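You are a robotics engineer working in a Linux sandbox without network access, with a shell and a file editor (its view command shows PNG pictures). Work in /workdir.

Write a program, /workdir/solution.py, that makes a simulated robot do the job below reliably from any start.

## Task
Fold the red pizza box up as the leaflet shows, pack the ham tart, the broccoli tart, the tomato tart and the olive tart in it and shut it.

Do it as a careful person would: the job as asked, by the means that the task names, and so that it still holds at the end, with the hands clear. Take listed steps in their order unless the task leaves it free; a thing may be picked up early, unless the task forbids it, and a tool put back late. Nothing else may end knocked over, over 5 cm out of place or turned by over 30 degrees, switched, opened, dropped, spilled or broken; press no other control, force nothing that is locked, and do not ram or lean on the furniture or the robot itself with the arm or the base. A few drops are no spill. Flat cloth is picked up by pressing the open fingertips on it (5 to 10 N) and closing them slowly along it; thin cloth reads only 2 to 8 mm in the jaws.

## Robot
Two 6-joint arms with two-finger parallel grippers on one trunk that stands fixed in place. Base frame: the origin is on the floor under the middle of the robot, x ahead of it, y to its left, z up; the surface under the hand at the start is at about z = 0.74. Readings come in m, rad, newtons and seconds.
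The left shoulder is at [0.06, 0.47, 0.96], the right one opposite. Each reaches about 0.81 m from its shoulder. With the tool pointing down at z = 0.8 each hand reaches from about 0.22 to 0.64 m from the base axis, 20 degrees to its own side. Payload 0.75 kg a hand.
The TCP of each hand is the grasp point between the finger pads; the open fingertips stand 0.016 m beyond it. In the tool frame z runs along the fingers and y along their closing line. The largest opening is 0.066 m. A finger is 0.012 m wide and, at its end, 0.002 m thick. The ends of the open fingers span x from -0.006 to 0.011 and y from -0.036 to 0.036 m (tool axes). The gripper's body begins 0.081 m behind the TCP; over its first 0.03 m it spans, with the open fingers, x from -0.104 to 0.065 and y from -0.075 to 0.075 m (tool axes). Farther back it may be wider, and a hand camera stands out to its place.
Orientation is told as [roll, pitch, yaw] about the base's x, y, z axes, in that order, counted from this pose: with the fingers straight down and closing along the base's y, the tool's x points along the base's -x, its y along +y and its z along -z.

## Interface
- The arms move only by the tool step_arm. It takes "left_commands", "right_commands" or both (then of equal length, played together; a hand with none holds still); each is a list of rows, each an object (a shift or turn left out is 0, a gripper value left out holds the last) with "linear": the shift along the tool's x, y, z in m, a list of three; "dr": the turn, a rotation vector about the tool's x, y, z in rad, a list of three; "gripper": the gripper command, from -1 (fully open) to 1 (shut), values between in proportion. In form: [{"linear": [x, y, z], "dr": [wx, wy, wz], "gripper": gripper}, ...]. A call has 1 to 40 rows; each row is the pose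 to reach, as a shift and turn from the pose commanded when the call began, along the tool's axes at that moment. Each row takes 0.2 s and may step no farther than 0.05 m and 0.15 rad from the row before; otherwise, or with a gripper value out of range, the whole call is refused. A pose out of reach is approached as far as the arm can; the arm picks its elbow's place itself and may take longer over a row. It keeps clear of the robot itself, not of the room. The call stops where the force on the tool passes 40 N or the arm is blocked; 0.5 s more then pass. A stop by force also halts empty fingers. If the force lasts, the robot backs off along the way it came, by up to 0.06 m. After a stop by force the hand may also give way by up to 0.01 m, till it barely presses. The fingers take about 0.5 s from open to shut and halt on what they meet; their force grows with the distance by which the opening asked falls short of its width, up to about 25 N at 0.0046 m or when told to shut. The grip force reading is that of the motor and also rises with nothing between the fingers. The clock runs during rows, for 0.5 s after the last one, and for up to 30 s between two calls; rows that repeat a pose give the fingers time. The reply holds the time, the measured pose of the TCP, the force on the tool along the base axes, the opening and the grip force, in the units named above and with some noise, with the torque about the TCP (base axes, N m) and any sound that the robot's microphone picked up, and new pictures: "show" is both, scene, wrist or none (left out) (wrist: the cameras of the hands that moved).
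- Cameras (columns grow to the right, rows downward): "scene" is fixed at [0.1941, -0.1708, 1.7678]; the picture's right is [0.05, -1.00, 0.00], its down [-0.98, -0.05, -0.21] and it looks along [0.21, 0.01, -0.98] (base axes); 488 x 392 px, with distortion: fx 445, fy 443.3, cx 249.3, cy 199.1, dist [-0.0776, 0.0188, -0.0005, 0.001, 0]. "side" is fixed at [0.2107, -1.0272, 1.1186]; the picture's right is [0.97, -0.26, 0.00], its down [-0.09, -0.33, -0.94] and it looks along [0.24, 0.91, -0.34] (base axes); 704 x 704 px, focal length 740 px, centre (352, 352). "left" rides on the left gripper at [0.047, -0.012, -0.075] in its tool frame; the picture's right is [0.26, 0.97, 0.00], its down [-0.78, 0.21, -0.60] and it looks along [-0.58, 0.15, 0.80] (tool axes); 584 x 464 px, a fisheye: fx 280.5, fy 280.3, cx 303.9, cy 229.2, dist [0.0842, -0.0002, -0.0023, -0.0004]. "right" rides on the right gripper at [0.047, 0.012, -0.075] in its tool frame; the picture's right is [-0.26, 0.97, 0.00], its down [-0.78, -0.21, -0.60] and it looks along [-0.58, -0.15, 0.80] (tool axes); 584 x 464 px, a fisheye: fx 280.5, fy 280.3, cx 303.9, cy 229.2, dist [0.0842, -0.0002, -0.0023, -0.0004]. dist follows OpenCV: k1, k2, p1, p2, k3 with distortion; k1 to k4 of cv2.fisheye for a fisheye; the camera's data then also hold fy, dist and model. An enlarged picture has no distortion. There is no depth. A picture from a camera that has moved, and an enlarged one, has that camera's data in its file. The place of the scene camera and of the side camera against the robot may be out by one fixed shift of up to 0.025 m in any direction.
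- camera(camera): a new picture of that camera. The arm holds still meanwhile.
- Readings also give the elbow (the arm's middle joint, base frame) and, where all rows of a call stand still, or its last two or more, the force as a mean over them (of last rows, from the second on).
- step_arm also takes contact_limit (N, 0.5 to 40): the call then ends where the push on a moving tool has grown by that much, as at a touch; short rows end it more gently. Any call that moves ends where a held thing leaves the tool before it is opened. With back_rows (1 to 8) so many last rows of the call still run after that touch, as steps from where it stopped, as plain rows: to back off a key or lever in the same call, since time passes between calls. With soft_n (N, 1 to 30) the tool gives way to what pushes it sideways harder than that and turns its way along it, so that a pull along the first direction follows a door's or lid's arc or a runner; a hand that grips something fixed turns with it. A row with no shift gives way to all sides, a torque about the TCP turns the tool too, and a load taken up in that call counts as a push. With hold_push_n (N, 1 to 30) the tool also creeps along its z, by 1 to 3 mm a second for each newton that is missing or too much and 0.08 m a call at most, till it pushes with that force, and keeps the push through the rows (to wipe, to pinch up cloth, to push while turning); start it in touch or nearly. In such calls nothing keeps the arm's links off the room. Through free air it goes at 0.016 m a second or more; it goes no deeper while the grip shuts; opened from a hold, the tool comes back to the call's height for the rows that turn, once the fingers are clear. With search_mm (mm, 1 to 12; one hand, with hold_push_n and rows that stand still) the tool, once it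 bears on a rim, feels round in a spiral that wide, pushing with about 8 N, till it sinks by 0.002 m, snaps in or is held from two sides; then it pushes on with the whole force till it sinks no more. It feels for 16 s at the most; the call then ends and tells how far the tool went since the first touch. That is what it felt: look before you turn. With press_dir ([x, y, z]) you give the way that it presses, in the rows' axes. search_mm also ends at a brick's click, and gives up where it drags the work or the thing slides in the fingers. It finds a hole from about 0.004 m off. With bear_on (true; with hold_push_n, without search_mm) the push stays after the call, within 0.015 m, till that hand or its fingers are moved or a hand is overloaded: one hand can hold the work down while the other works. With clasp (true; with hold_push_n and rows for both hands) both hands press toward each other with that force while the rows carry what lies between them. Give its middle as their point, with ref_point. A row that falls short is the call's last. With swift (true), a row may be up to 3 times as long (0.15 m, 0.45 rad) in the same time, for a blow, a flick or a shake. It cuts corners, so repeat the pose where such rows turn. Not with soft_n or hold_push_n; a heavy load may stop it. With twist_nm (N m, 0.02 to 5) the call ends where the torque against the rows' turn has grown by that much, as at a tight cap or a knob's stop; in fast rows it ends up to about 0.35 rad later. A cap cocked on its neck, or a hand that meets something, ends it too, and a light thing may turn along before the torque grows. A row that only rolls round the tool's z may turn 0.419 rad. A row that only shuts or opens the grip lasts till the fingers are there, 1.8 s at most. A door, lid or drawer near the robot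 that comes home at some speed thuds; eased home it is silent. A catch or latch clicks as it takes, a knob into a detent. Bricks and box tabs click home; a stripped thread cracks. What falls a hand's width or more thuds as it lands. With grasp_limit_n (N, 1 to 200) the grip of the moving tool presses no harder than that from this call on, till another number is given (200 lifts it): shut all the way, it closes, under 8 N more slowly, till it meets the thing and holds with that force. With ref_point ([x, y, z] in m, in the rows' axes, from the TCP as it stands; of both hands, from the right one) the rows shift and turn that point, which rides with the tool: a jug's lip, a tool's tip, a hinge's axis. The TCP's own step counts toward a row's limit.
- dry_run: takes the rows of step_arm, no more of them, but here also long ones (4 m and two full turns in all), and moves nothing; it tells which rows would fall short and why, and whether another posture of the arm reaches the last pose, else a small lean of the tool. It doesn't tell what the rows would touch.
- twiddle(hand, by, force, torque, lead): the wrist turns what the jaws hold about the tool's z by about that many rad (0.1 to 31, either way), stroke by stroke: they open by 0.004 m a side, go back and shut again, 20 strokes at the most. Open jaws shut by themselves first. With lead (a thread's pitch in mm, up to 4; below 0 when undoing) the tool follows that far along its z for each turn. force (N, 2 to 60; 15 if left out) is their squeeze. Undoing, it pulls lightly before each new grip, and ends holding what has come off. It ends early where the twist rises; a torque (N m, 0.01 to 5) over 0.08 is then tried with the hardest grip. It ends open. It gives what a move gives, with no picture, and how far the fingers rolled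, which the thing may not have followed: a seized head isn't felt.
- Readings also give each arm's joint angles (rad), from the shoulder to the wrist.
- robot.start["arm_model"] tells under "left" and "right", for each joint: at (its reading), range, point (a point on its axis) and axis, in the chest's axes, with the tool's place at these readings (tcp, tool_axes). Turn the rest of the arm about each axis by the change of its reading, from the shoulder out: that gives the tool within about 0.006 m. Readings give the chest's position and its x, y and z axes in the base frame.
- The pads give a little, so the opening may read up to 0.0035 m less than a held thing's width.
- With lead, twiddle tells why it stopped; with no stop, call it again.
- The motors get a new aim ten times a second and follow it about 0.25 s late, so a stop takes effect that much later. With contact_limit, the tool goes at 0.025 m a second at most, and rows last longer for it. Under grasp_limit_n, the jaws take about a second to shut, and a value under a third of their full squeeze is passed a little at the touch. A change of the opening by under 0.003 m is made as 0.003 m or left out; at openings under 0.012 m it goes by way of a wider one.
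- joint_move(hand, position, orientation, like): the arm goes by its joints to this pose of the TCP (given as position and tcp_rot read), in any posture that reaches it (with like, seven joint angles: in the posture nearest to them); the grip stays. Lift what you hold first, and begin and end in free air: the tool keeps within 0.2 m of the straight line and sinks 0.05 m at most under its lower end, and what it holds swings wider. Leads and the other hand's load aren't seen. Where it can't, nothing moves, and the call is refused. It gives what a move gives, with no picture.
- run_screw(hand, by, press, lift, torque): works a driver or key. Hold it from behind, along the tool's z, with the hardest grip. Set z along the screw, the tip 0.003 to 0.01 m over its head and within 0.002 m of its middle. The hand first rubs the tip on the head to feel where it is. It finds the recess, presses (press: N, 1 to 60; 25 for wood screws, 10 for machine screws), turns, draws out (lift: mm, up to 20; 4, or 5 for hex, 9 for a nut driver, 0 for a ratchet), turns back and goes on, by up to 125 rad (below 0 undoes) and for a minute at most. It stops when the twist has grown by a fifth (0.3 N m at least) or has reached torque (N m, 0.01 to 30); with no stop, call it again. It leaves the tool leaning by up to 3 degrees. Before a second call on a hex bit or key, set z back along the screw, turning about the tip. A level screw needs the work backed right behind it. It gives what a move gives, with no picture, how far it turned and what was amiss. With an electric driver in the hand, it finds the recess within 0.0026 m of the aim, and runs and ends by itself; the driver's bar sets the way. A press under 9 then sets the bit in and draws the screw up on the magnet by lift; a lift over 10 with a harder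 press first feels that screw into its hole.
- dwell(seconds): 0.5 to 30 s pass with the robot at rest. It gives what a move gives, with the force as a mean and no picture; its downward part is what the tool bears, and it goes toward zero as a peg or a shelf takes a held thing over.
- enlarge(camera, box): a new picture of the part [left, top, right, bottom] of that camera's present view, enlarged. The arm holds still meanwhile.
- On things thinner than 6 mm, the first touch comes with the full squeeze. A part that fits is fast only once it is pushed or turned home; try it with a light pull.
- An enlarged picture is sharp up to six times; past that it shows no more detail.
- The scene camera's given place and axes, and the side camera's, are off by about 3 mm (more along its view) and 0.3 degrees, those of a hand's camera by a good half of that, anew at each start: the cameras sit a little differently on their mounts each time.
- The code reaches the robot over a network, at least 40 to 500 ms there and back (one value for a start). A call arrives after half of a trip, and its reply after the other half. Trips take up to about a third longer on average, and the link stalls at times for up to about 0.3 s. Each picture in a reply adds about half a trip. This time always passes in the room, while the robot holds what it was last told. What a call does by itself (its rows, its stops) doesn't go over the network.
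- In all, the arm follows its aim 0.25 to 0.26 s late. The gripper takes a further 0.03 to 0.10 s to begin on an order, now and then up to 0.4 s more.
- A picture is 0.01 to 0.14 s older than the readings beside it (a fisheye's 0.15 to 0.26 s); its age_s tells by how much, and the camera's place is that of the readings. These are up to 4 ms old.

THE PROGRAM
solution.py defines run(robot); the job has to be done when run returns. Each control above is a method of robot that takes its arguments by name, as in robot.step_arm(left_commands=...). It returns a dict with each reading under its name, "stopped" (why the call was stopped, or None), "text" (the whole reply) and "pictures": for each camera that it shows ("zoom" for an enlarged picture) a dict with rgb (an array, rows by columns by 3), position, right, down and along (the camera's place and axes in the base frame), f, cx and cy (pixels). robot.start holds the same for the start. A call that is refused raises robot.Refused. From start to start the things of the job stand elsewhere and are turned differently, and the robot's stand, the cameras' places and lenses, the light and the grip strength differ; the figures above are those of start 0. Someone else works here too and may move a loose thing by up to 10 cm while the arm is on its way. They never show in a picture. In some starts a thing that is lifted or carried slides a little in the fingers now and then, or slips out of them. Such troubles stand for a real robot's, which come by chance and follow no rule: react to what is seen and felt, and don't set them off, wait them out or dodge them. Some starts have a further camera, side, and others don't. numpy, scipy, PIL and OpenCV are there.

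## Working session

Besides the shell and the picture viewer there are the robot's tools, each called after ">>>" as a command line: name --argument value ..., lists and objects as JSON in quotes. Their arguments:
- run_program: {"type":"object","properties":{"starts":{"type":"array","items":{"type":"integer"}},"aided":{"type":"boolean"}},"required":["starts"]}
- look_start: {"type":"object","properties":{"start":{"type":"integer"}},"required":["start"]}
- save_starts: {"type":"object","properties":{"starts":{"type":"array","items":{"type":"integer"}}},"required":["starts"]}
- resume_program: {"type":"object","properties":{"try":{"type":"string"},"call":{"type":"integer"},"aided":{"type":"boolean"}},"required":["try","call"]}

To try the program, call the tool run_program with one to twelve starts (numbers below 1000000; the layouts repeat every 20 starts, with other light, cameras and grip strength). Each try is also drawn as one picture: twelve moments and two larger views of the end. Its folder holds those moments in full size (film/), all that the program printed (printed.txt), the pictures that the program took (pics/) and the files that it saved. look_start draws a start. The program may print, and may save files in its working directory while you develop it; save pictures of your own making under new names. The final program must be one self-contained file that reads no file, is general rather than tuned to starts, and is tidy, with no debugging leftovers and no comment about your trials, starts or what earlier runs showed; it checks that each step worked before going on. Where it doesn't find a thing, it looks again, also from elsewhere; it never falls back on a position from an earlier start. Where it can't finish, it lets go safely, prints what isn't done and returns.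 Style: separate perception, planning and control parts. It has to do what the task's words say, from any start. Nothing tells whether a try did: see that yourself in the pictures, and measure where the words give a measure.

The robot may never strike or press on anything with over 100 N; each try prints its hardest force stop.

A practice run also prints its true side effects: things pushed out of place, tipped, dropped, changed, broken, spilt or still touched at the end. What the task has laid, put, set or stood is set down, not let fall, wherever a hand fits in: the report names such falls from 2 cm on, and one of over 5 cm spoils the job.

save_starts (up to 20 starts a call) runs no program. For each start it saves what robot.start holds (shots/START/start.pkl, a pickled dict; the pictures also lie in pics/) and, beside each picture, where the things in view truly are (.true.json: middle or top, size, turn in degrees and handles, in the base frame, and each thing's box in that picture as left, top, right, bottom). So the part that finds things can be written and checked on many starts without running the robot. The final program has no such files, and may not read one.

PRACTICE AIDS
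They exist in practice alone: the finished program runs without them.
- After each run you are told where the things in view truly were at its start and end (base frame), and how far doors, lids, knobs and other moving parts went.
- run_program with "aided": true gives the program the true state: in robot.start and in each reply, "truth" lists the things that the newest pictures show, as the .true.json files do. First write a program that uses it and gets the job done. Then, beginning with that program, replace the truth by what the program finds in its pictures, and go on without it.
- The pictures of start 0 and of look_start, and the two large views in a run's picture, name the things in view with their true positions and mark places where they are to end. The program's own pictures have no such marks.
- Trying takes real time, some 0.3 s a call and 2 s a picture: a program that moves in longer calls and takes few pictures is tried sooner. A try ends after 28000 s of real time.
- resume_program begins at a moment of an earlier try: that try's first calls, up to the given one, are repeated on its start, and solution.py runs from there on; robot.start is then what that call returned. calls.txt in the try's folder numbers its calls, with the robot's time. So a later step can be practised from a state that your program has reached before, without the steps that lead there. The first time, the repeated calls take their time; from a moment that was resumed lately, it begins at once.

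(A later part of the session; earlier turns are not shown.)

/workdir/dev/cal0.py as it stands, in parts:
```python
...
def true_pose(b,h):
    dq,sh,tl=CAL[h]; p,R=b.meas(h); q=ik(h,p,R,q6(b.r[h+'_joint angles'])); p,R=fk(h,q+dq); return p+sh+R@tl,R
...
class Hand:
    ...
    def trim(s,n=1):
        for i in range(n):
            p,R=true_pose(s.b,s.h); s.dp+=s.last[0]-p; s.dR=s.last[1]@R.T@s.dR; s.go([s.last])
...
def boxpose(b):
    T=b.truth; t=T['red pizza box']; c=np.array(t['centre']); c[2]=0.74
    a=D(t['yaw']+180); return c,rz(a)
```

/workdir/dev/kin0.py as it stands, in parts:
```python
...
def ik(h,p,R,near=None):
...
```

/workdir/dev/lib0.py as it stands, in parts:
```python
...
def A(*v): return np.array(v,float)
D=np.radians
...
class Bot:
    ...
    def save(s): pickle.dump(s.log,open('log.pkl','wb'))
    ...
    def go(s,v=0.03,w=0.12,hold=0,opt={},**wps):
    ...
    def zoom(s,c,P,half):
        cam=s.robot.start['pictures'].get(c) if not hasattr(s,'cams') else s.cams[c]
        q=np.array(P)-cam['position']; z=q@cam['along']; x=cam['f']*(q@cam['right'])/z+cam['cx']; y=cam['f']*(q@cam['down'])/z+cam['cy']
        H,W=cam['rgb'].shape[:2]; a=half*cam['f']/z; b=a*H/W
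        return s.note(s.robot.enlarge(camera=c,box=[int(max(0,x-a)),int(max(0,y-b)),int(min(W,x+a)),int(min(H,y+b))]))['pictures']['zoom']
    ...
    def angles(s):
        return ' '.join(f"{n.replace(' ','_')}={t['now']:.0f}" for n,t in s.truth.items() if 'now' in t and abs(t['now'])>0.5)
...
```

```bash
cd /workdir && cat dev/lib0.py dev/kin0.py dev/cal0.py dev/e2.py dev/vis0.py dev/mont.py
```

```text
import json, pickle, numpy as np, cv2
from scipy.spatial.transform import Rotation as Rot
np.set_printoptions(precision=4, suppress=True, linewidth=160)
DOWN = np.diag([-1.0, 1.0, -1.0])
def rv(v): return Rot.from_rotvec(v).as_matrix()
def logr(R): return Rot.from_matrix(R).as_rotvec()
def rz(a): return rv([0,0,a])
def ry(a): return rv([0,a,0])
def rx(a): return rv([a,0,0])
def A(*v): return np.array(v,float)
D=np.radians
def rpy(r): return Rot.from_euler('xyz', r).as_matrix() @ DOWN
class Bot:
    def __init__(s, robot):
        s.robot=robot; s.r=robot.start; s.log=[]; s.truth={}
        s.cmd={}; s.grip={}
        for h in ('left','right'):
            p,R=s.meas(h); s.cmd[h]=(p,R); s.grip[h]=1-2*s.r[h+'_width']/0.066
            s.grip[h]=float(np.clip(s.grip[h],-1,1))
        s.note(robot.start)
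    def note(s,r):
        if 'left_position' in r: s.r=r
        for t in r.get('truth') or []: s.truth[t['name'].replace('red pizza box ','')]=t
        s.log.append({k:v for k,v in r.items() if k!='pictures'}|{'cmd':dict(s.cmd)})
        return r
    def save(s): pickle.dump(s.log,open('log.pkl','wb'))
    def meas(s,h): return np.array(s.r[h+'_position']), rpy(s.r[h+'_tcp_rot'])
    def path(s,h,wps,v,w):
        p,R=s.cmd[h]; g=s.grip[h]; out=[]
        for wp in wps:
            p1,R1=wp[0],wp[1]; g1=wp[2] if len(wp)>2 and wp[2] is not None else g
            d=logr(R.T@R1); n=max(1,int(np.ceil(max(np.linalg.norm(p1-p)/v,np.linalg.norm(d)/w)-1e-6)))
            for i in range(1,n+1): out.append((p+(p1-p)*i/n,R@rv(d*i/n),g+(g1-g)*i/n))
            p,R,g=p1,R1,g1
        return out
    def go(s,v=0.03,w=0.12,hold=0,opt={},**wps):
        P={h:s.path(h,x,v,w) for h,x in wps.items()}
        n=max(len(x) for x in P.values())+hold
        for h in P: P[h]+= [P[h][-1]]*(n-len(P[h]))
        for i in range(0,n,40):
            kw={}
            for h in P:
                p0,R0=s.cmd[h]
                kw[h+'_commands']=[{'linear':(R0.T@(p-p0)).tolist(),'dr':logr(R0.T@R).tolist(),'gripper':float(g)} for p,R,g in P[h][i:i+40]]
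                p,R,g=P[h][i:i+40][-1]; s.cmd[h]=(p,R); s.grip[h]=g
            r=s.note(s.robot.step_arm(**kw,**opt))
            extra=[l for l in r['text'].split('\n') if not l.startswith(('time:','left_','right_','chest','right joints','left joints','stops so far'))]
            if extra: print('   !!',extra)
            if r['stopped']:
                print('   STOPPED',r['stopped'])
                for h in P: s.cmd[h]=s.meas(h)
                break
        return r
    def settle(s,h,p,R,n=2):
        for i in range(n):
            pm,Rm=s.meas(h); pc,Rc=s.cmd[h]
            s.go(**{h:[(pc+(p-pm),R@Rm.T@Rc)]})
    def pic(s,c): return s.note(s.robot.camera(camera=c))['pictures'][c]
    def zoom(s,c,P,half):
        cam=s.robot.start['pictures'].get(c) if not hasattr(s,'cams') else s.cams[c]
        q=np.array(P)-cam['position']; z=q@cam['along']; x=cam['f']*(q@cam['right'])/z+cam['cx']; y=cam['f']*(q@cam['down'])/z+cam['cy']
        H,W=cam['rgb'].shape[:2]; a=half*cam['f']/z; b=a*H/W
        return s.note(s.robot.enlarge(camera=c,box=[int(max(0,x-a)),int(max(0,y-b)),int(min(W,x+a)),int(min(H,y+b))]))['pictures']['zoom']
    def show(s,h,tag=''):
        pm,Rm=s.meas(h); pc,Rc=s.cmd[h]
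        print(f"{tag} {h} t={s.r['time']} p={pm} err={np.round((pm-pc)*1000,1)} rerr={np.round(np.degrees(logr(Rm@Rc.T)),1)} F={s.r[h+'_contact_force']} w={s.r[h+'_width']}")
    def angles(s):
        return ' '.join(f"{n.replace(' ','_')}={t['now']:.0f}" for n,t in s.truth.items() if 'now' in t and abs(t['now'])>0.5)
    def box(s):
        t=s.truth['red pizza box']; return np.array(t['centre'])+[0,0,0.0003], rz(D(t['yaw']+180))
import numpy as np
from scipy.spatial.transform import Rotation as Rot
def _rx(a): c,s=np.cos(a),np.sin(a); return np.array([[1,0,0],[0,c,-s],[0,s,c]])
def _ry(a): c,s=np.cos(a),np.sin(a); return np.array([[c,0,s],[0,1,0],[-s,0,c]])
def _rz(a): c,s=np.cos(a),np.sin(a); return np.array([[c,-s,0],[s,c,0],[0,0,1]])
SH={'left':np.array([.06,.47,.96]),'right':np.array([.06,-.47,.96])}
SG={'left':np.array([-1,1,1,-1,1,-1.]),'right':np.ones(6)}
TOOL=np.array([[0,0,1],[0,1,0],[-1,0,0.]])
LO=np.array([-3.054,-1.815,0.035,-3.054,-1.8326,-3.054]); HI=np.array([3.054,1.2217,3.1067,3.054,2.199,3.054])
GEO=np.array([0.06,0.3,0.3,0.2,0.0])
def q6(a): return np.array(a)[[0,1,3,4,5,6]]
def fk(h,q,geo=GEO,full=False):
    q=np.asarray(q)*SG[h]; R=_rz(q[0]); ax=[R[:,2]]; pts=[SH[h]+[0,0,geo[4]]]
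    R=R@_ry(q[1]); ax.append(R[:,1]); pts.append(pts[0]); e=pts[0]+R@[geo[0],0,geo[1]]
    R=R@_ry(q[2]-np.pi/2); ax.append(R[:,1]); pts.append(e); w=e+R[:,0]*geo[2]
    R=R@_rx(q[3]); ax.append(R[:,0]); pts.append(w)
    R=R@_ry(q[4]); ax.append(R[:,1]); pts.append(w)
    R=R@_rx(q[5]); ax.append(R[:,0]); pts.append(w)
    p=w+R[:,0]*geo[3]
    if full: return p,R@TOOL,np.array(ax)*SG[h][:,None],np.array(pts)
    return p,R@TOOL
def ik(h,p,R,near=None):
    w=p-R[:,2]*GEO[3]-SH[h]-[0,0,GEO[4]]; q0=np.arctan2(w[1],w[0]); r=np.hypot(w[0],w[1]); d=np.hypot(r,w[2])
    L1=np.hypot(GEO[0],GEO[1]); L2=GEO[2]; off=np.arctan2(GEO[0],GEO[1])
    if d>L1+L2 : return None
    q1=np.arctan2(r,w[2])-np.arccos((L1*L1+d*d-L2*L2)/(2*L1*d))-off
    q2=np.pi-np.arccos((L1*L1+L2*L2-d*d)/(2*L1*L2))+off
    M=(_rz(q0)@_ry(q1+q2-np.pi/2)).T@R@TOOL.T
    q4=np.arccos(np.clip(M[0,0],-1,1)); q3=np.arctan2(M[1,0],-M[2,0]); q5=np.arctan2(M[0,1],M[0,2])
    wr=lambda a:(a+np.pi)%(2*np.pi)-np.pi
    S=[np.array([q0,q1,q2,q3,q4,q5])*SG[h],np.array([q0,q1,q2,wr(q3+np.pi),-q4,wr(q5+np.pi)])*SG[h]]
    if near is None: return S[0]
    return min(S,key=lambda s:abs(s-near).sum())
CAL={'right':(np.radians([-0.1222,-0.134,-0.2675,1.2176,-1.2923,5.5237]),A(-4.79,-2.76,-3.09)/1000,A(-.6,-.07,-1.54)/1000),'left':(np.zeros(6),np.zeros(3),np.zeros(3))}
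def to_read(b,h,p,R):
    dq,sh,tl=CAL[h]; q=ik(h,p-sh-R@tl,R,q6(b.r[h+'_joint angles'])); return fk(h,q-dq)
def true_pose(b,h):
    dq,sh,tl=CAL[h]; p,R=b.meas(h); q=ik(h,p,R,q6(b.r[h+'_joint angles'])); p,R=fk(h,q+dq); return p+sh+R@tl,R
def gcmd(w): return float(np.clip(1-2*w/0.066,-1,1))
class Hand:
    def __init__(s,b,h): s.b=b; s.h=h; s.dp=np.zeros(3); s.dR=np.eye(3)
    def go(s,wps,**k):
        out=[]
        for wp in wps:
            p,R=to_read(s.b,s.h,wp[0],wp[1]); out.append((p+s.dp,s.dR@R,gcmd(wp[2]) if len(wp)>2 else None))
        s.last=wps[-1]
        return s.b.go(**{s.h:out},**k)
    def trim(s,n=1):
        for i in range(n):
            p,R=true_pose(s.b,s.h); s.dp+=s.last[0]-p; s.dR=s.last[1]@R.T@s.dR; s.go([s.last])
    def tips(s,c,Rb):
        p,R=true_pose(s.b,s.h); w=s.b.r[s.h+'_width']
        return ' '.join(str(np.round(Rb.T@(p+R@A(.002,sg*w/2,.016)-c)*1000,1)) for sg in (1,-1))+f" w={w} gf={s.b.r[s.h+'_grip_force']} F={s.b.r[s.h+'_contact_force']}"
def boxpose(b):
    T=b.truth; t=T['red pizza box']; c=np.array(t['centre']); c[2]=0.74
    a=D(t['yaw']+180); return c,rz(a)
def run(robot):
    b=Bot(robot); H=Hand(b,'right'); name='left back ear'
    for F,press,r0,seq in [(10,-6,-3,[2,8,14,20,26]),(10,-6,-3,[8,20,30,40,48])]:
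        c,Rb=boxpose(b)
        def pose(v,z,roll,w,wc=None):
            R=Rb@rx(-D(roll))@DOWN
            return (c+Rb@A(108,v,z)/1000-R@A(.002,w/2000,.016),R,(w if wc is None else wc)/1000)
        def rep(t,pic=False):
            if pic: b.zoom('side',c+Rb@A(.11,-.1,.025),0.08)
            print(t,H.tips(c,Rb),'|',b.angles(),np.round((Rb.T@(b.truth['red pizza box']['centre']-c))[1]*1000),b.r['right_ft_torque'][0])
        print('== trial',F,press,r0)
        H.go([pose(-84,60,r0,66)]); H.go([pose(-85,25,r0,66)],v=.01); H.trim(2)
        H.go([pose(-84,press,r0,66)],v=.004); rep('press',True)
        H.go([pose(-82,press,r0,65,0)],v=.002,hold=4,opt={'grasp_limit_n':F}); rep('close')
        for i,roll in enumerate(seq):
            w=b.r['right_width']*1000
            H.go([pose(-82,press,roll,w,0)],v=.004,w=.05); rep(f'roll{roll}',roll==20)
            if b.r['right_width']<0.05: break
        H.go([pose(-82,press,roll,w,66)],v=.004,w=.04,hold=3); rep('open')
        H.go([pose(-88,8,roll,66),pose(-100,70,roll,66)],v=.01,w=.04); rep(f'up',True)
    robot.dwell(seconds=20); rep('wait',True)
    b.save()
import json, numpy as np, cv2
from scipy.spatial.transform import Rotation as Rot
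from scipy.optimize import least_squares
from scipy.ndimage import map_coordinates
def load(p):
    d=json.load(open(p+'.json')); d={k:(np.array(v) if isinstance(v,list) else v) for k,v in d.items()}; d['rgb']=cv2.imread(p+'.png')[...,::-1].copy(); return d
def campose(c):
    R=np.stack([c['right'],c['down'],c['along']],1); U,_,Vt=np.linalg.svd(R); return np.array(c['position']),U@Vt
def pix(c,q):
    x,y,z=q[...,0],q[...,1],q[...,2]
    m=c.get('model'); fy=c.get('fy',c['f'])
    if m=='fisheye':
        r=np.hypot(x,y)+1e-12; t=np.arctan2(r,z); k=c['dist']; t2=t*t
        s=t*(1+t2*(k[0]+t2*(k[1]+t2*(k[2]+t2*k[3]))))/r; x,y=x*s,y*s
    else:
        x,y=x/z,y/z
        if m=='radial':
            k1,k2,p1,p2,k3=c['dist']; r2=x*x+y*y; s=1+r2*(k1+r2*(k2+r2*k3))
            x,y=x*s+2*p1*x*y+p2*(r2+2*x*x),y*s+p1*(r2+2*y*y)+2*p2*x*y
    return np.stack([c['f']*x+c['cx'],fy*y+c['cy']],-1)
HALF=np.array([(0,202.6),(32.2,202.6),(33,205.5),(64.5,205.5),(65.3,202.6),(81.2,202.6),(84.4,151.5),(84.4,148.3),(127.9,148.3),(137.8,128.1),(137.8,88.3),(139.7,88.3),(139.7,-88.3),(137.8,-88.3),(137.8,-128.1),(127.9,-148.3),(90.1,-148.3),(82,-148.3),(82,-151),(91,-152.5),(103,-160),(115,-177),(126.5,-200),(126.5,-293),(82,-310),(82,-317.3),(76,-317.3),(65.5,-361.5),(0,-361.5)])/1000
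def samples(step=0.005):
    P=[];N=[]
    for sg in (1,-1):
        for a,b in zip(HALF[:-1],HALF[1:]):
            L=np.linalg.norm(b-a)
            if L<0.012: continue
            t=(b-a)/L; n=np.array([-t[1],t[0]])
            for s in np.arange(0.004,L-0.003,step):
                p=a+t*s; P.append([sg*p[0],p[1],0]); N.append([sg*n[0],n[1],0])
    return np.array(P),np.array(N)
def redness(rgb):
    L=np.log(cv2.GaussianBlur(rgb.astype(np.float32),(0,0),0.7)+8)
    return L[...,0]-2*L[...,1]+L[...,2]
def fit(c,p,R,ranges=(40,25,12,6,4,3),draw=None):
    """p,R: camera in box frame (z=0 mid card)"""
    red=redness(c['rgb']); lum=cv2.GaussianBlur(c['rgb'][...,0].astype(np.float32),(0,0),1)
    P,N=samples(); H,W=red.shape
    for rg in ranges:
        P[:,2]=np.where(((p-P)*N).sum(1)>0,0.0015,0.0015)
        a=pix(c,(P-p)@R); T=np.stack([-N[:,1],N[:,0],N[:,2]],1)
        t=pix(c,(P+T*1e-3-p)@R)-a; n=np.stack([t[:,1],-t[:,0]],1); n/=np.linalg.norm(n,axis=1,keepdims=True)
        n*=np.sign(((pix(c,(P+N*1e-3-p)@R)-a)*n).sum(1))[:,None]
        s=np.arange(-rg-3,rg+3.01,0.5); X=a[:,None]+n[:,None]*s[None,:,None]
        v=map_coordinates(red,[X[...,1],X[...,0]],order=1,cval=np.nan); l=map_coordinates(lum,[X[...,1],X[...,0]],order=1,cval=0)
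        g=np.zeros_like(v); g[:,6:-6]=(v[:,3:-9]+v[:,4:-8]+v[:,5:-7]-v[:,7:-5]-v[:,8:-4]-v[:,9:-3])/3; 
        okk=np.zeros(v.shape,bool); okk[:,6:-6]=(l[:,12:]>0.6*l[:,:-12])&(v[:,:-12]>0.45)
        g=np.where(okk&np.isfinite(g),g,0); i=g.argmax(1); j=np.arange(len(P)); ok=g[j,i]>0.2
        i=np.clip(i,1,len(s)-2); den=g[j,i-1]-2*g[j,i]+g[j,i+1]; off=np.where(den<0,0.5*(g[j,i-1]-g[j,i+1])/np.minimum(den,-1e-9),0)
        m=a+n*(s[i]+0.5*off)[:,None]
        def res(x): return ((pix(c,(P[ok]-p-x[:3])@(Rot.from_rotvec(x[3:]).as_matrix()@R))-m[ok])*n[ok]).sum(1)
        o=least_squares(res,np.zeros(6),loss='cauchy',f_scale=max(0.5,rg/6),x_scale=[.001]*3+[.005]*3)
        p=p+o.x[:3]; R=Rot.from_rotvec(o.x[3:]).as_matrix()@R
    r=res(np.zeros(6)); J=o.jac; cov=np.linalg.pinv(J.T@J)
    if draw:
        im=cv2.resize(c['rgb'][...,::-1],None,fx=2,fy=2)
        for q in pix(c,(P-p)@R): cv2.circle(im,(int(q[0]*2+1),int(q[1]*2+1)),1,(0,255,0),-1)
        cv2.imwrite(draw,im)
    return p,R,ok.sum(),np.median(abs(r)),np.sqrt(np.diag(cov))
import sys
from PIL import Image,ImageDraw
def mont(files,cols,w,out='tmp/a.png'):
    ims=[Image.open(f).convert('RGB') for f in files]
    ims=[im.resize((w,int(im.height*w/im.width)),Image.LANCZOS) for im in ims]
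    h=max(im.height for im in ims); rows=(len(ims)+cols-1)//cols
    W=Image.new('RGB',(cols*w,rows*h))
    for i,(f,im) in enumerate(zip(files,ims)):
        ImageDraw.Draw(im).text((3,3),f.split('/')[-1][:-4],fill=(255,255,0)); W.paste(im,((i%cols)*w,(i//cols)*h))
    W.save(out)
if __name__=='__main__': mont(sys.argv[3:],int(sys.argv[1]),int(sys.argv[2]))
```

```bash
cd /workdir && cat runs/014_start0/printed.txt; ls runs/014_start0/pics; python3 dev/mont.py 3 520 $(ls runs/014_start0/pics/*zoom*.png)
```

```text
== trial 10 -6 -3
press [109.4 -85.8   4. ] [ 108.6 -151.7    0.5] w=0.066 gf=0.0 F=[-8.6, -2.7, 22.3] |  0.0 -0.79
close [109.7 -93.3   3.4] [ 108.8 -150.1    0.6] w=0.0568 gf=9.6 F=[-13.2, -7.2, 22.0] |  -1.0 -0.47
roll2 [111.3 -92.1   3.6] [ 110.8 -148.9    5.6] w=0.0568 gf=9.3 F=[-15.8, -11.9, 19.5] | left_back_ear=5 -1.0 0.64
roll8 [111.2 -91.5   3.9] [ 110.8 -147.7   11.8] w=0.0568 gf=9.4 F=[-13.3, -11.1, 19.9] | left_back_ear=11 -0.0 0.65
roll14 [111.4 -90.8   4.3] [ 111.  -145.9   18.1] w=0.0568 gf=8.4 F=[-13.6, -10.1, 19.3] | left_back_ear=17 -0.0 0.66
roll20 [111.4 -90.5   4.6] [ 110.9 -143.5   23.9] w=0.0564 gf=7.7 F=[-12.1, -10.0, 17.9] | left_back_ear=23 -0.0 0.58
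roll26 [111.7 -90.1   4.7] [ 111.2 -140.8   29.5] w=0.0564 gf=9.0 F=[-11.3, -9.1, 19.1] | left_back_ear=29 -0.0 0.56
open [112.1 -89.1   4.1] [ 111.7 -145.9   32.7] w=0.0636 gf=0.1 F=[-13.0, -11.6, 19.3] | left_back_ear=8 -0.0 0.51
up [ 102.1 -103.1   50.1] [ 103.2 -161.9   79.9] w=0.066 gf=0.1 F=[10.4, 5.4, -4.9] | left_back_ear=8 -2.0 0.08
== trial 10 -6 -3
press [109.8 -85.2   4.5] [ 108.9 -151.1    0.8] w=0.066 gf=0.0 F=[-10.1, -4.4, 20.0] | left_back_ear=8 0.0 -0.73
close [110.6 -94.5   3.7] [ 109.9 -149.8    0.8] w=0.0554 gf=8.2 F=[-16.5, -9.5, 18.6] | left_back_ear=3 -2.0 -0.12
roll8 [112.7 -91.7   4.6] [ 112.5 -145.9   12.2] w=0.0548 gf=10.0 F=[-12.0, -12.3, 18.4] | left_back_ear=14 -1.0 0.6
roll20 [112.8 -90.4   5.1] [ 112.7 -141.9   23.8] w=0.0548 gf=9.4 F=[-11.2, -10.3, 16.3] | left_back_ear=26 -0.0 0.54
roll30 [112.9 -89.4   5.8] [ 112.6 -136.7   33. ] w=0.0546 gf=9.7 F=[-11.1, -10.9, 17.5] | left_back_ear=36 -0.0 0.47
roll40 [113.1 -88.3   6.2] [ 112.6 -130.1   41.4] w=0.0546 gf=9.2 F=[-11.9, -11.9, 17.8] | left_back_ear=46 -0.0 0.37
roll48 [113.  -87.2   6.3] [ 112.5 -123.7   46.9] w=0.0546 gf=9.6 F=[-11.9, -12.0, 17.3] | left_back_ear=54 -0.0 0.35
open [112.9 -85.2   3.9] [ 112.6 -126.5   51. ] w=0.0626 gf=0.0 F=[-6.3, -7.2, 18.8] | left_back_ear=23 -0.0 0.05
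up [ 103.3 -100.3   50.2] [ 104.6 -143.8   99.2] w=0.0656 gf=0.1 F=[11.5, 10.1, -7.1] | left_side=-2 back_wall=-1 left_back_ear=23 -15.0 0.23
wait [ 103.3 -100.3   50.2] [ 104.6 -143.8   99.2] w=0.0656 gf=0.1 F=[11.5, 10.1, -7.1] | left_side=-2 back_wall=-1 left_back_ear=23 -15.0 0.23
000_left.json
000_left.png
000_right.json
000_right.png
000_scene.json
000_scene.png
000_side.json
000_side.png
007_zoom.json
007_zoom.png
015_zoom.json
015_zoom.png
020_zoom.json
020_zoom.png
027_zoom.json
027_zoom.png
032_zoom.json
032_zoom.png
040_zoom.json
040_zoom.png
043_zoom.json
043_zoom.png
```

View /workdir/tmp/a.png

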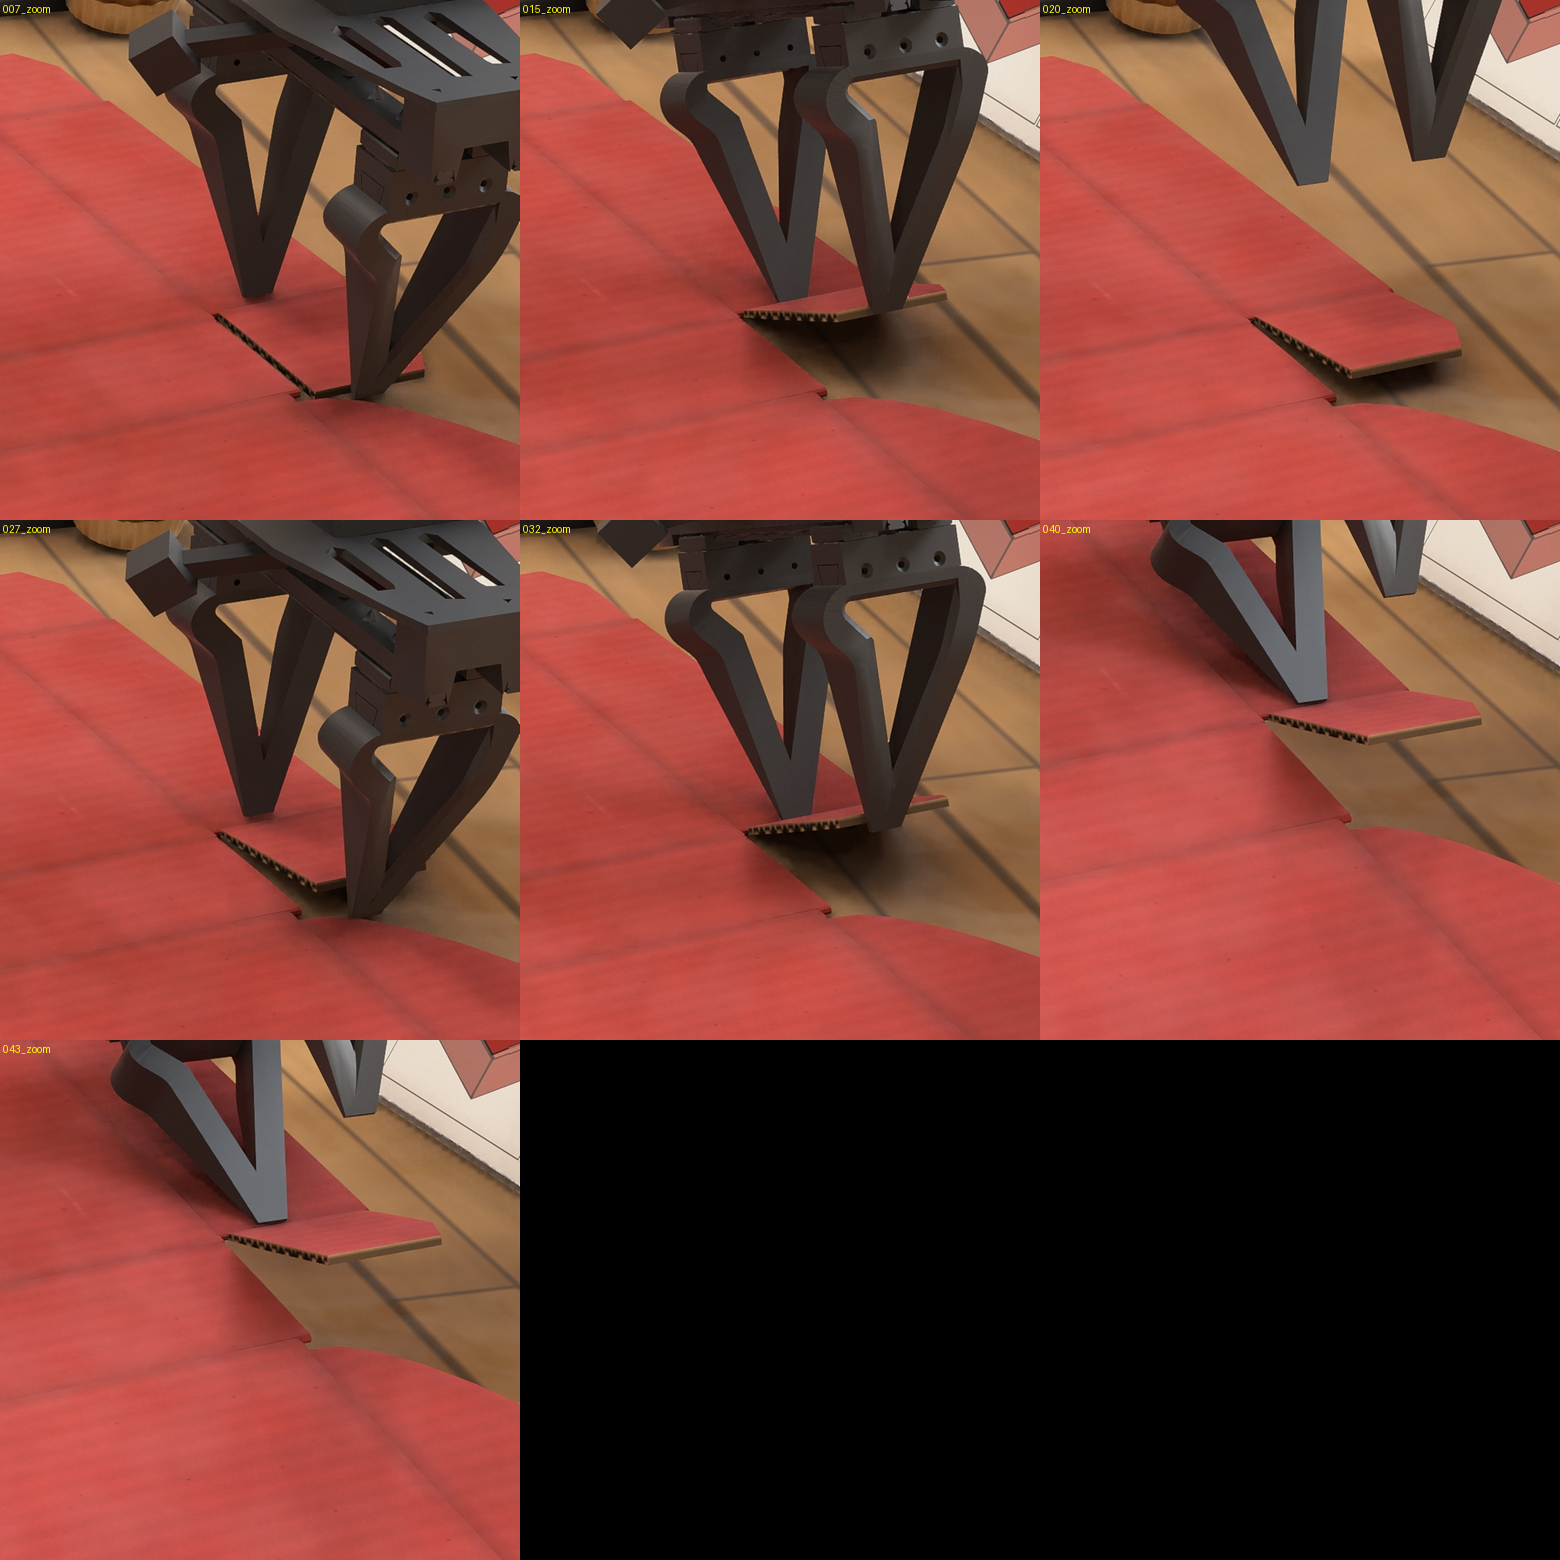

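View /workdir/start0/pics/000_scene.png

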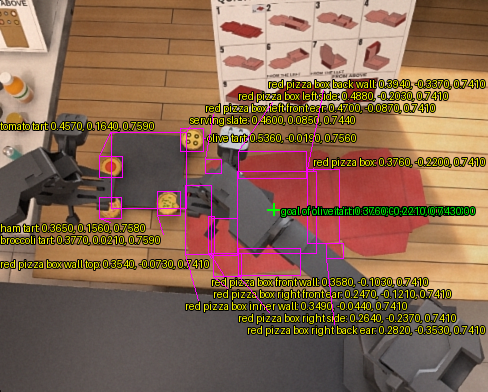

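View /workdir/start0/pics/000_side.png

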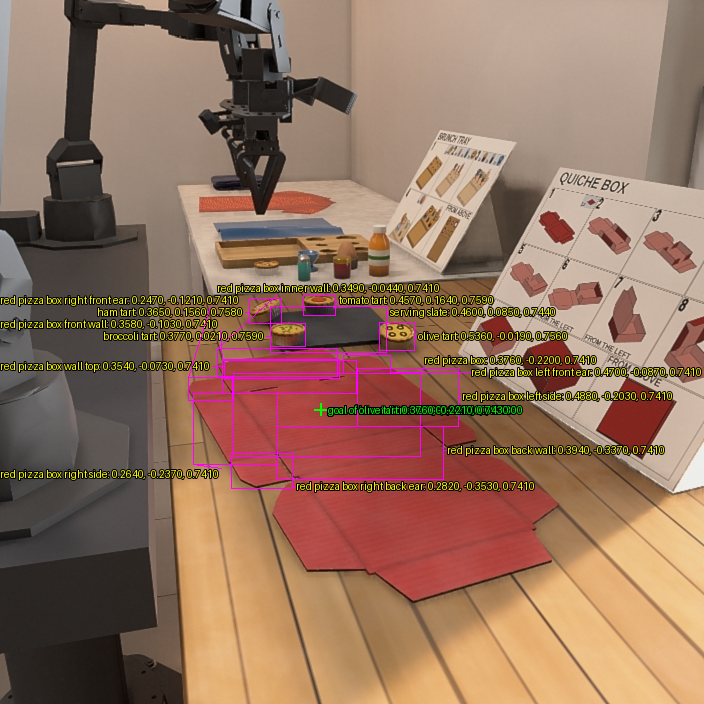

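```bash
cd /workdir
cat > dev/pin0.py <<'EOF'
CREASE={ # name: (point on crease u,v), outward normal, flap length
 'left side':((86.5,0),(1,0),53.2),'right side':((-86.5,0),(-1,0),53.2),
 'left back ear':((110,-88.3),(0,-1),60),'right back ear':((-110,-88.3),(0,-1),60),
 'left front ear':((110,88.3),(0,1),60),'right front ear':((-110,88.3),(0,1),60),
 'left lid wing':((82,-245),(1,0),44.5),'right lid wing':((-82,-245),(-1,0),44.5),
 'lid flap':((0,-317.5),(0,-1),44),'inner wall':((0,144.7),(0,1),57.9)}
class Pinch:
    def __init__(s,b,H,name,at=None,flip=None):
        s.b=b; s.H=H; s.name=name; c,Rb=boxpose(b); P,n,s.L=CREASE[name]
        if at is not None: P=at
        s.o=c+Rb@A(*P,0)/1000; s.n=Rb@A(*n,0); s.t=np.cross(s.n,[0,0,1]); s.F=np.stack([s.t,s.n,A(0,0,1)],1)
        best=None
        for sg in (1,-1):
            s.sg=sg; p,R,_=s.pose(-8,5,20,60); q=ik(H.h,p,R)
            if q is not None and (best is None or abs(q[5])<best[0]): best=(abs(q[5]),sg)
        s.sg=best[1] if flip is None else flip
    def pose(s,d,z,roll,w,wc=None):
        # finger 1 tip at n=d, height z; roll>0 lifts finger 2
        y=s.n*np.cos(D(roll))+A(0,0,1)*np.sin(D(roll)); zt=s.n*np.sin(D(roll))-A(0,0,1)*np.cos(D(roll))
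        R=np.stack([np.cross(y*s.sg,zt),y*s.sg,zt],1)
        return (s.o+s.n*d/1000+A(0,0,z/1000)-R@A(.002,-s.sg*w/2000,.016),R,(w if wc is None else wc)/1000)
    def rep(s,tag,pic=False):
        b=s.b; h=s.H.h
        if pic: b.zoom('side',s.o+A(0,0,.025),0.08)
        p,R=true_pose(b,h); w=b.r[h+'_width']; T=[s.F.T@(p+R@A(.002,k*s.sg*w/2,.016)-s.o)*1000 for k in (-1,1)]
        F=s.F.T@b.r[h+'_contact_force']; c,Rb=boxpose(b); P=CREASE[s.name][0]
        sl=(c+Rb@A(*P,0)/1000-s.o)@s.n*1000
        print(f"{tag:8s} f1 {T[0][1]:.1f},{T[0][2]:.1f} f2 {T[1][1]:.1f},{T[1][2]:.1f} w{w*1000:.1f} g{b.r[h+'_grip_force']:.0f} F{F[1]:.0f},{F[2]:.0f} sl{sl:.0f} z{b.truth['red pizza box']['centre'][2]*1000-741:.0f} |",b.angles())
    def ang(s,n=None): return s.b.truth[n or s.name]['now']
def look(b):
    b.zoom('side',boxpose(b)[0]+A(0,-.1,0),0.3)
EOF
cat > dev/e3.py <<'EOF'
def run(robot):
    b=Bot(robot); H=Hand(b,'right')
    for name,d,F,wr,top,opt in [('left side',-9,12,.15,35,{}),('left side',-9,15,.4,35,{'swift':True}),('left lid wing',-18,12,.05,30,{}),('right lid wing',-18,12,.15,30,{}),('lid flap',-18,15,.15,30,{})]:
        P=Pinch(b,H,name); print('==',name,d,F,wr,P.sg); r0=-3; w0=P.L-d
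        d0=d-(66-w0)/2
        H.go([P.pose(d0,70,r0,66)]); H.go([P.pose(d0,25,r0,66)],v=.01); H.trim(2)
        H.go([P.pose(d0,-6,r0,66)],v=.004); b.zoom('side',P.o,.15); P.rep('press')
        H.go([P.pose(d,-6,r0,w0,0)],v=.002,hold=2,opt={'grasp_limit_n':F}); P.rep('close')
        wp=[]
        for roll in np.arange(r0,top+1,np.degrees(wr))[1:]:
            r=D(roll); w=-d*np.cos(r)+np.sqrt(P.L**2-(d*np.sin(r))**2)
            wp.append(P.pose(d,-6,roll,w,0))
        H.go(wp,v=.1,w=.45,opt=opt); P.rep('roll',True)
        H.go([P.pose(d,-4,roll,66,66)],v=.004,w=.04,hold=3); P.rep('open')
        H.go([P.pose(d,70,0,66)],v=.015,w=.1); P.rep('up',True)
    b.save()
EOF
cat dev/lib0.py dev/kin0.py dev/cal0.py dev/pin0.py dev/e3.py > solution.py
```

```text
(no output)
```

>>> run_program --starts '[0]' --aided true

```text
start 0: the program crashed; ended at 17 s after 8 calls; force stops 0; side effects: quiche box is still touched; quiche box left side is still touched; picture: runs/015_start0/film.png
truly, at the start (base frame, m): red pizza box middle [0.376, -0.22, 0.741], turned -171.0 degrees; ham tart middle [0.365, 0.156, 0.758], turned 80.0 degrees; red pizza box inside top [0.376, -0.221, 0.743], turned -171.0 degrees; broccoli tart middle [0.377, 0.021, 0.759], turned 151.0 degrees; tomato tart middle [0.457, 0.164, 0.759], turned 106.0 degrees; olive tart middle [0.536, -0.019, 0.756], turned -139.0 degrees; red pizza box front wall middle [0.358, -0.103, 0.741], turned to -0.0 degrees (shut 90.0, open 0.0); red pizza box wall top middle [0.354, -0.073, 0.741], turned to -0.0 degrees (shut 90.0, open 0.0); red pizza box right front ear middle [0.247, -0.121, 0.741], turned to -0.0 degrees (shut 90.0, open 0.0); red pizza box inner wall middle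 [0.349, -0.044, 0.741], turned to -0.0 degrees (shut 90.0, open 0.0); red pizza box right side middle [0.264, -0.237, 0.741], turned to 0.0 degrees (shut 90.0, open 0.0); serving slate middle [0.46, 0.085, 0.744], turned -90.0 degrees; red pizza box left front ear middle [0.47, -0.087, 0.741], turned to -0.0 degrees (shut 90.0, open 0.0); red pizza box left side middle [0.488, -0.203, 0.741], turned to 0.0 degrees (shut 90.0, open 0.0); red pizza box back wall middle [0.394, -0.337, 0.741], turned to -0.0 degrees (shut 90.0, open 0.0); red pizza box right back ear middle [0.282, -0.353, 0.741], turned to 0.0 degrees (shut 90.0, open 0.0)
truly, at the end (base frame, m): red pizza box middle [0.377, -0.22, 0.741], turned -171.0 degrees; ham tart middle [0.365, 0.156, 0.758], turned 80.0 degrees; red pizza box inside top [0.377, -0.221, 0.743], turned -171.0 degrees; broccoli tart middle [0.377, 0.021, 0.759], turned 151.0 degrees; tomato tart middle [0.457, 0.164, 0.759], turned 106.0 degrees; olive tart middle [0.536, -0.019, 0.756], turned -139.0 degrees; red pizza box left side middle [0.489, -0.202, 0.742], turned to 0.0 degrees (shut 90.0, open 0.0); red pizza box left front ear middle [0.471, -0.086, 0.742], turned to 0.0 degrees (shut 90.0, open 0.0); red pizza box left back ear middle [0.507, -0.319, 0.742], turned to 0.0 degrees (shut 90.0, open 0.0); red pizza box front wall middle [0.359, -0.103, 0.742], turned to 0.0 degrees (shut 90.0, open 0.0); red pizza box back wall middle [0.395, -0.336, 0.742], turned to 0.0 degrees (shut 90.0, open 0.0); red pizza box wall top middle [0.355, -0.073, 0.742], turned to -0.0 degrees (shut 90.0, open 0.0); red pizza box inner wall middle [0.35, -0.044, 0.742], turned to -0.0 degrees (shut 90.0, open 0.0); red pizza box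 right side middle [0.265, -0.237, 0.742], turned to -0.0 degrees (shut 90.0, open 0.0); red pizza box left lid wing middle [0.514, -0.436, 0.742], turned to 0.0 degrees (shut 90.0, open 0.0); red pizza box right front ear middle [0.248, -0.12, 0.742], turned to -0.0 degrees (shut 90.0, open 0.0)
truly, parts that move: red pizza box front wall turns from 90 (shut) to 0 (open) degrees: -0 at the start, -0 to -0 on the way, 0 at the end; red pizza box wall top turns from 90 (shut) to 0 (open) degrees: -0 at the start, -0 to -0 on the way, -0 at the end; red pizza box right front ear turns from 90 (shut) to 0 (open) degrees: -0 at the start, -0 to -0 on the way, -0 at the end; red pizza box inner wall turns from 90 (shut) to 0 (open) degrees: -0 at the start, -0 to -0 on the way, -0 at the end; red pizza box right side turns from 90 (shut) to 0 (open) degrees: 0 at the start, 0 to 0 on the way, -0 at the end; red pizza box left front ear turns from 90 (shut) to 0 (open) degrees: -0 at the start, -0 to -0 on the way, 0 at the end; red pizza box left side turns from 90 (shut) to 0 (open) degrees: 0 at the start, 0 to 0 on the way, 0 at the end; red pizza box back wall turns from 90 (shut) to 0 (open) degrees: -0 at the start, -0 to -0 on the way, 0 at the end
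== left side -9 12 0.15 -1
press    f1 -8.5,3.7 f2 55.2,0.6 w63.8 g0 F-21,20 sl0 z0 | 
close    f1 -6.4,3.6 f2 54.4,0.9 w60.8 g12 F-12,19 sl1 z0 | 
Traceback (most recent call last):
  File "solution.py", line 170, in run
    H.go(wp,v=.1,w=.45,opt=opt); P.rep('roll',True)
    ~~~~^^^^^^^^^^^^^^^^^^^^^^^
  File "solution.py", line 117, in go
    return s.b.go(**{s.h:out},**k)
           ~~~~~~^^^^^^^^^^^^^^^^^
  File "solution.py", line 46, in go
    r=s.note(s.robot.step_arm(**kw,**opt))
             ~~~~~~~~~~~~~~~~^^^^^^^^^^^^
Refused: row 2 steps farther than a row can; nothing moved
```

```bash
cd /workdir && sed -i 's/,\.15,35,/,.14,35,/; s/,\.15,30,/,.14,30,/g' dev/e3.py && cat dev/lib0.py dev/kin0.py dev/cal0.py dev/pin0.py dev/e3.py > solution.py
```

```text
(no output)
```

>>> run_program --starts '[0]' --aided true

```text
start 0: the program ran to its end; ended at 112 s after 60 calls; force stops 4, the hardest at 56 N; side effects: none; picture: runs/016_start0/film.png
truly, at the start (base frame, m): red pizza box middle [0.376, -0.22, 0.741], turned -171.0 degrees; ham tart middle [0.365, 0.156, 0.758], turned 80.0 degrees; red pizza box inside top [0.376, -0.221, 0.743], turned -171.0 degrees; broccoli tart middle [0.377, 0.021, 0.759], turned 151.0 degrees; tomato tart middle [0.457, 0.164, 0.759], turned 106.0 degrees; olive tart middle [0.536, -0.019, 0.756], turned -139.0 degrees; red pizza box front wall middle [0.358, -0.103, 0.741], turned to -0.0 degrees (shut 90.0, open 0.0); red pizza box wall top middle [0.354, -0.073, 0.741], turned to -0.0 degrees (shut 90.0, open 0.0); red pizza box right front ear middle [0.247, -0.121, 0.741], turned to -0.0 degrees (shut 90.0, open 0.0); red pizza box inner wall middle [0.349, -0.044, 0.741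], turned to -0.0 degrees (shut 90.0, open 0.0); red pizza box right side middle [0.264, -0.237, 0.741], turned to 0.0 degrees (shut 90.0, open 0.0); serving slate middle [0.46, 0.085, 0.744], turned -90.0 degrees; red pizza box left front ear middle [0.47, -0.087, 0.741], turned to -0.0 degrees (shut 90.0, open 0.0); red pizza box left side middle [0.488, -0.203, 0.741], turned to 0.0 degrees (shut 90.0, open 0.0); red pizza box back wall middle [0.394, -0.337, 0.741], turned to -0.0 degrees (shut 90.0, open 0.0); red pizza box right back ear middle [0.282, -0.353, 0.741], turned to 0.0 degrees (shut 90.0, open 0.0)
truly, at the end (base frame, m): red pizza box middle [0.366, -0.2, 0.742], turned -169.0 degrees; ham tart middle [0.366, 0.172, 0.757], turned 86.0 degrees; red pizza box inside top [0.366, -0.202, 0.743], turned -169.0 degrees; broccoli tart middle [0.373, 0.041, 0.759], turned 147.0 degrees; tomato tart middle [0.463, 0.178, 0.759], turned 101.0 degrees; olive tart middle [0.533, -0.017, 0.755], turned -132.0 degrees; red pizza box lid flap middle [0.43, -0.534, 0.742], turned to 0.1 degrees (shut 90.0, open 0.0); red pizza box lid middle [0.41, -0.427, 0.741], turned to 0.0 degrees (shut 90.0, open 0.0); red pizza box right lid wing middle [0.309, -0.45, 0.742], turned to 0.2 degrees (shut 90.0, open 0.0); red pizza box left lid wing middle [0.511, -0.411, 0.742], turned to 0.2 degrees (shut 90.0, open 0.0); red pizza box back wall middle [0.388, -0.316, 0.742], turned to -0.0 degrees (shut 90.0, open 0.0); red pizza box right back ear middle [0.277, -0.337, 0.742], turned to 0.0 degrees (shut 90.0, open 0.0); red pizza box left back ear middle [0.499, -0.294, 0.742], turned to 0.2 degrees (shut 90.0, open 0.0); serving slate middle [0.46, 0.1, 0.744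], turned -94.0 degrees; red pizza box inner wall middle [0.332, -0.026, 0.742], turned to -0.0 degrees (shut 90.0, open 0.0); red pizza box wall top middle [0.338, -0.055, 0.742], turned to -0.0 degrees (shut 90.0, open 0.0)
truly, parts that move: red pizza box front wall turns from 90 (shut) to 0 (open) degrees: -0 at the start, -0 to 0.1 on the way, 0 at the end; red pizza box wall top turns from 90 (shut) to 0 (open) degrees: -0 at the start, -0 to -0 on the way, -0 at the end; red pizza box right front ear turns from 90 (shut) to 0 (open) degrees: -0 at the start, -0 to -0 on the way, 0 at the end; red pizza box inner wall turns from 90 (shut) to 0 (open) degrees: -0 at the start, -0 to -0 on the way, -0 at the end; red pizza box right side turns from 90 (shut) to 0 (open) degrees: 0 at the start, 0 to 0 on the way, 0 at the end; red pizza box left front ear turns from 90 (shut) to 0 (open) degrees: -0 at the start, -0 to 0.3 on the way, 0.3 at the end; red pizza box left side turns from 90 (shut) to 0 (open) degrees: 0 at the start, 0 to 0.7 on the way, 0 at the end; red pizza box back wall turns from 90 (shut) to 0 (open) degrees: -0 at the start, -0 to -0 on the way, -0 at the end
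l1 z1 | 
open     f1 -1.0,3.8 f2 59.5,27.2 w64.8 g0 F1,8 sl-8 z0 | 
up       f1 -12.1,67.5 f2 53.9,67.2 w66.0 g0 F-14,2 sl-11 z1 | 
== left lid wing -18 12 0.05 1
press    f1 -17.4,3.8 f2 46.6,0.9 w64.0 g0 F-8,18 sl0 z1 | 
close    f1 -16.2,3.7 f2 46.2,0.9 w62.4 g12 F-4,21 sl0 z1 | 
roll     f1 1.5,5.1 f2 19.3,14.4 w20.0 g0 F-0,1 sl12 z1 | 
open     f1 -10.3,4.0 f2 45.9,34.7 w64.0 g0 F5,8 sl5 z1 | 
up       f1 -21.9,67.6 f2 43.7,65.5 w65.6 g0 F-12,2 sl3 z1 | 
== right lid wing -18 12 0.14 -1
   !! ['stopped in row 8 (right hand): the force on the tool passed its limit at 56 N (the readings are from after the stop); the commanded pose is now the measured one']
   STOPPED stopped in row 8 (right hand): the force on the tool passed its limit at 56 N (the readings are from after the stop); the commanded pose is now the measured one
press    f1 -19.1,4.5 f2 46.7,-0.3 w66.0 g0 F-1,20 sl0 z1 | 
   !! ['stopped in row 6 (right hand): the force on the tool passed its limit at 45 N (the readings are from after the stop); the commanded pose is now the measured one']
   STOPPED stopped in row 6 (right hand): the force on the tool passed its limit at 45 N (the readings are from after the stop); the commanded pose is now the measured one
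close    f1 -6.5,2.8 f2 40.2,-0.1 w46.8 g3 F2,6 sl-1 z1 | 
   !! ['stopped in row 3 (right hand): the force on the tool passed its limit at 53 N (the readings are from after the stop); the commanded pose is now the measured one']
   STOPPED stopped in row 3 (right hand): the force on the tool passed its limit at 53 N (the readings are from after the stop); the commanded pose is now the measured one
roll     f1 -7.4,2.7 f2 44.7,5.1 w52.2 g0 F5,19 sl-6 z1 | 
   !! ['stopped in row 10 (right hand): the force on the tool passed its limit at 41 N (the readings are from after the stop); the commanded pose is now the measured one']
   STOPPED stopped in row 10 (right hand): the force on the tool passed its limit at 41 N (the readings are from after the stop); the commanded pose is now the measured one
open     f1 -5.2,3.3 f2 45.4,19.7 w53.2 g0 F-4,9 sl-6 z1 | 
up       f1 -12.8,57.4 f2 52.8,56.8 w65.6 g0 F-9,-4 sl-7 z1 | 
== lid flap -18 15 0.14 -1
press    f1 -19.2,6.8 f2 45.1,3.5 w64.4 g0 F-8,31 sl0 z1 | 
close    f1 27.4,4.0 f2 27.4,4.0 w0.0 g4 F5,16 sl-7 z1 | 
roll     f1 8.7,10.8 f2 8.7,10.8 w0.0 g3 F1,4 sl-8 z1 | 
open     f1 -6.8,3.7 f2 47.5,35.2 w62.8 g0 F9,12 sl-10 z1 | 
up       f1 -20.9,55.6 f2 45.1,54.9 w66.0 g0 F-1,-7 sl-20 z1 |
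```

```bash
cd /workdir && head -16 runs/016_start0/printed.txt; python3 dev/mont.py 4 400 $(ls runs/016_start0/pics/*zoom*.png | head -12)
```

```text
== left side -9 12 0.14 -1
press    f1 -8.5,3.7 f2 55.2,0.6 w63.8 g0 F-21,20 sl0 z0 | 
close    f1 -6.4,3.6 f2 54.4,0.9 w60.8 g12 F-12,19 sl1 z0 | 
roll     f1 10.7,4.6 f2 25.5,12.9 w17.0 g0 F-1,5 sl10 z1 | 
open     f1 -0.8,4.2 f2 54.4,36.6 w64.0 g0 F3,8 sl3 z0 | 
up       f1 -12.4,65.9 f2 53.2,65.5 w65.6 g0 F-14,2 sl-0 z0 | 
== left side -9 15 0.4 -1
press    f1 -9.5,3.7 f2 55.0,0.6 w64.6 g0 F-15,16 sl1 z1 | 
close    f1 6.0,3.6 f2 50.3,2.0 w44.4 g14 F3,14 sl-3 z0 | left_side=1
roll     f1 18.5,4.9 f2 23.1,6.5 w4.8 g0 F-1,3 sl1 z1 | 
open     f1 -1.0,3.8 f2 59.5,27.2 w64.8 g0 F1,8 sl-8 z0 | 
up       f1 -12.1,67.5 f2 53.9,67.2 w66.0 g0 F-14,2 sl-11 z1 | 
== left lid wing -18 12 0.05 1
press    f1 -17.4,3.8 f2 46.6,0.9 w64.0 g0 F-8,18 sl0 z1 | 
close    f1 -16.2,3.7 f2 46.2,0.9 w62.4 g12 F-4,21 sl0 z1 | 
roll     f1 1.5,5.1 f2 19.3,14.4 w20.0 g0 F-0,1 sl12 z1 | 
```

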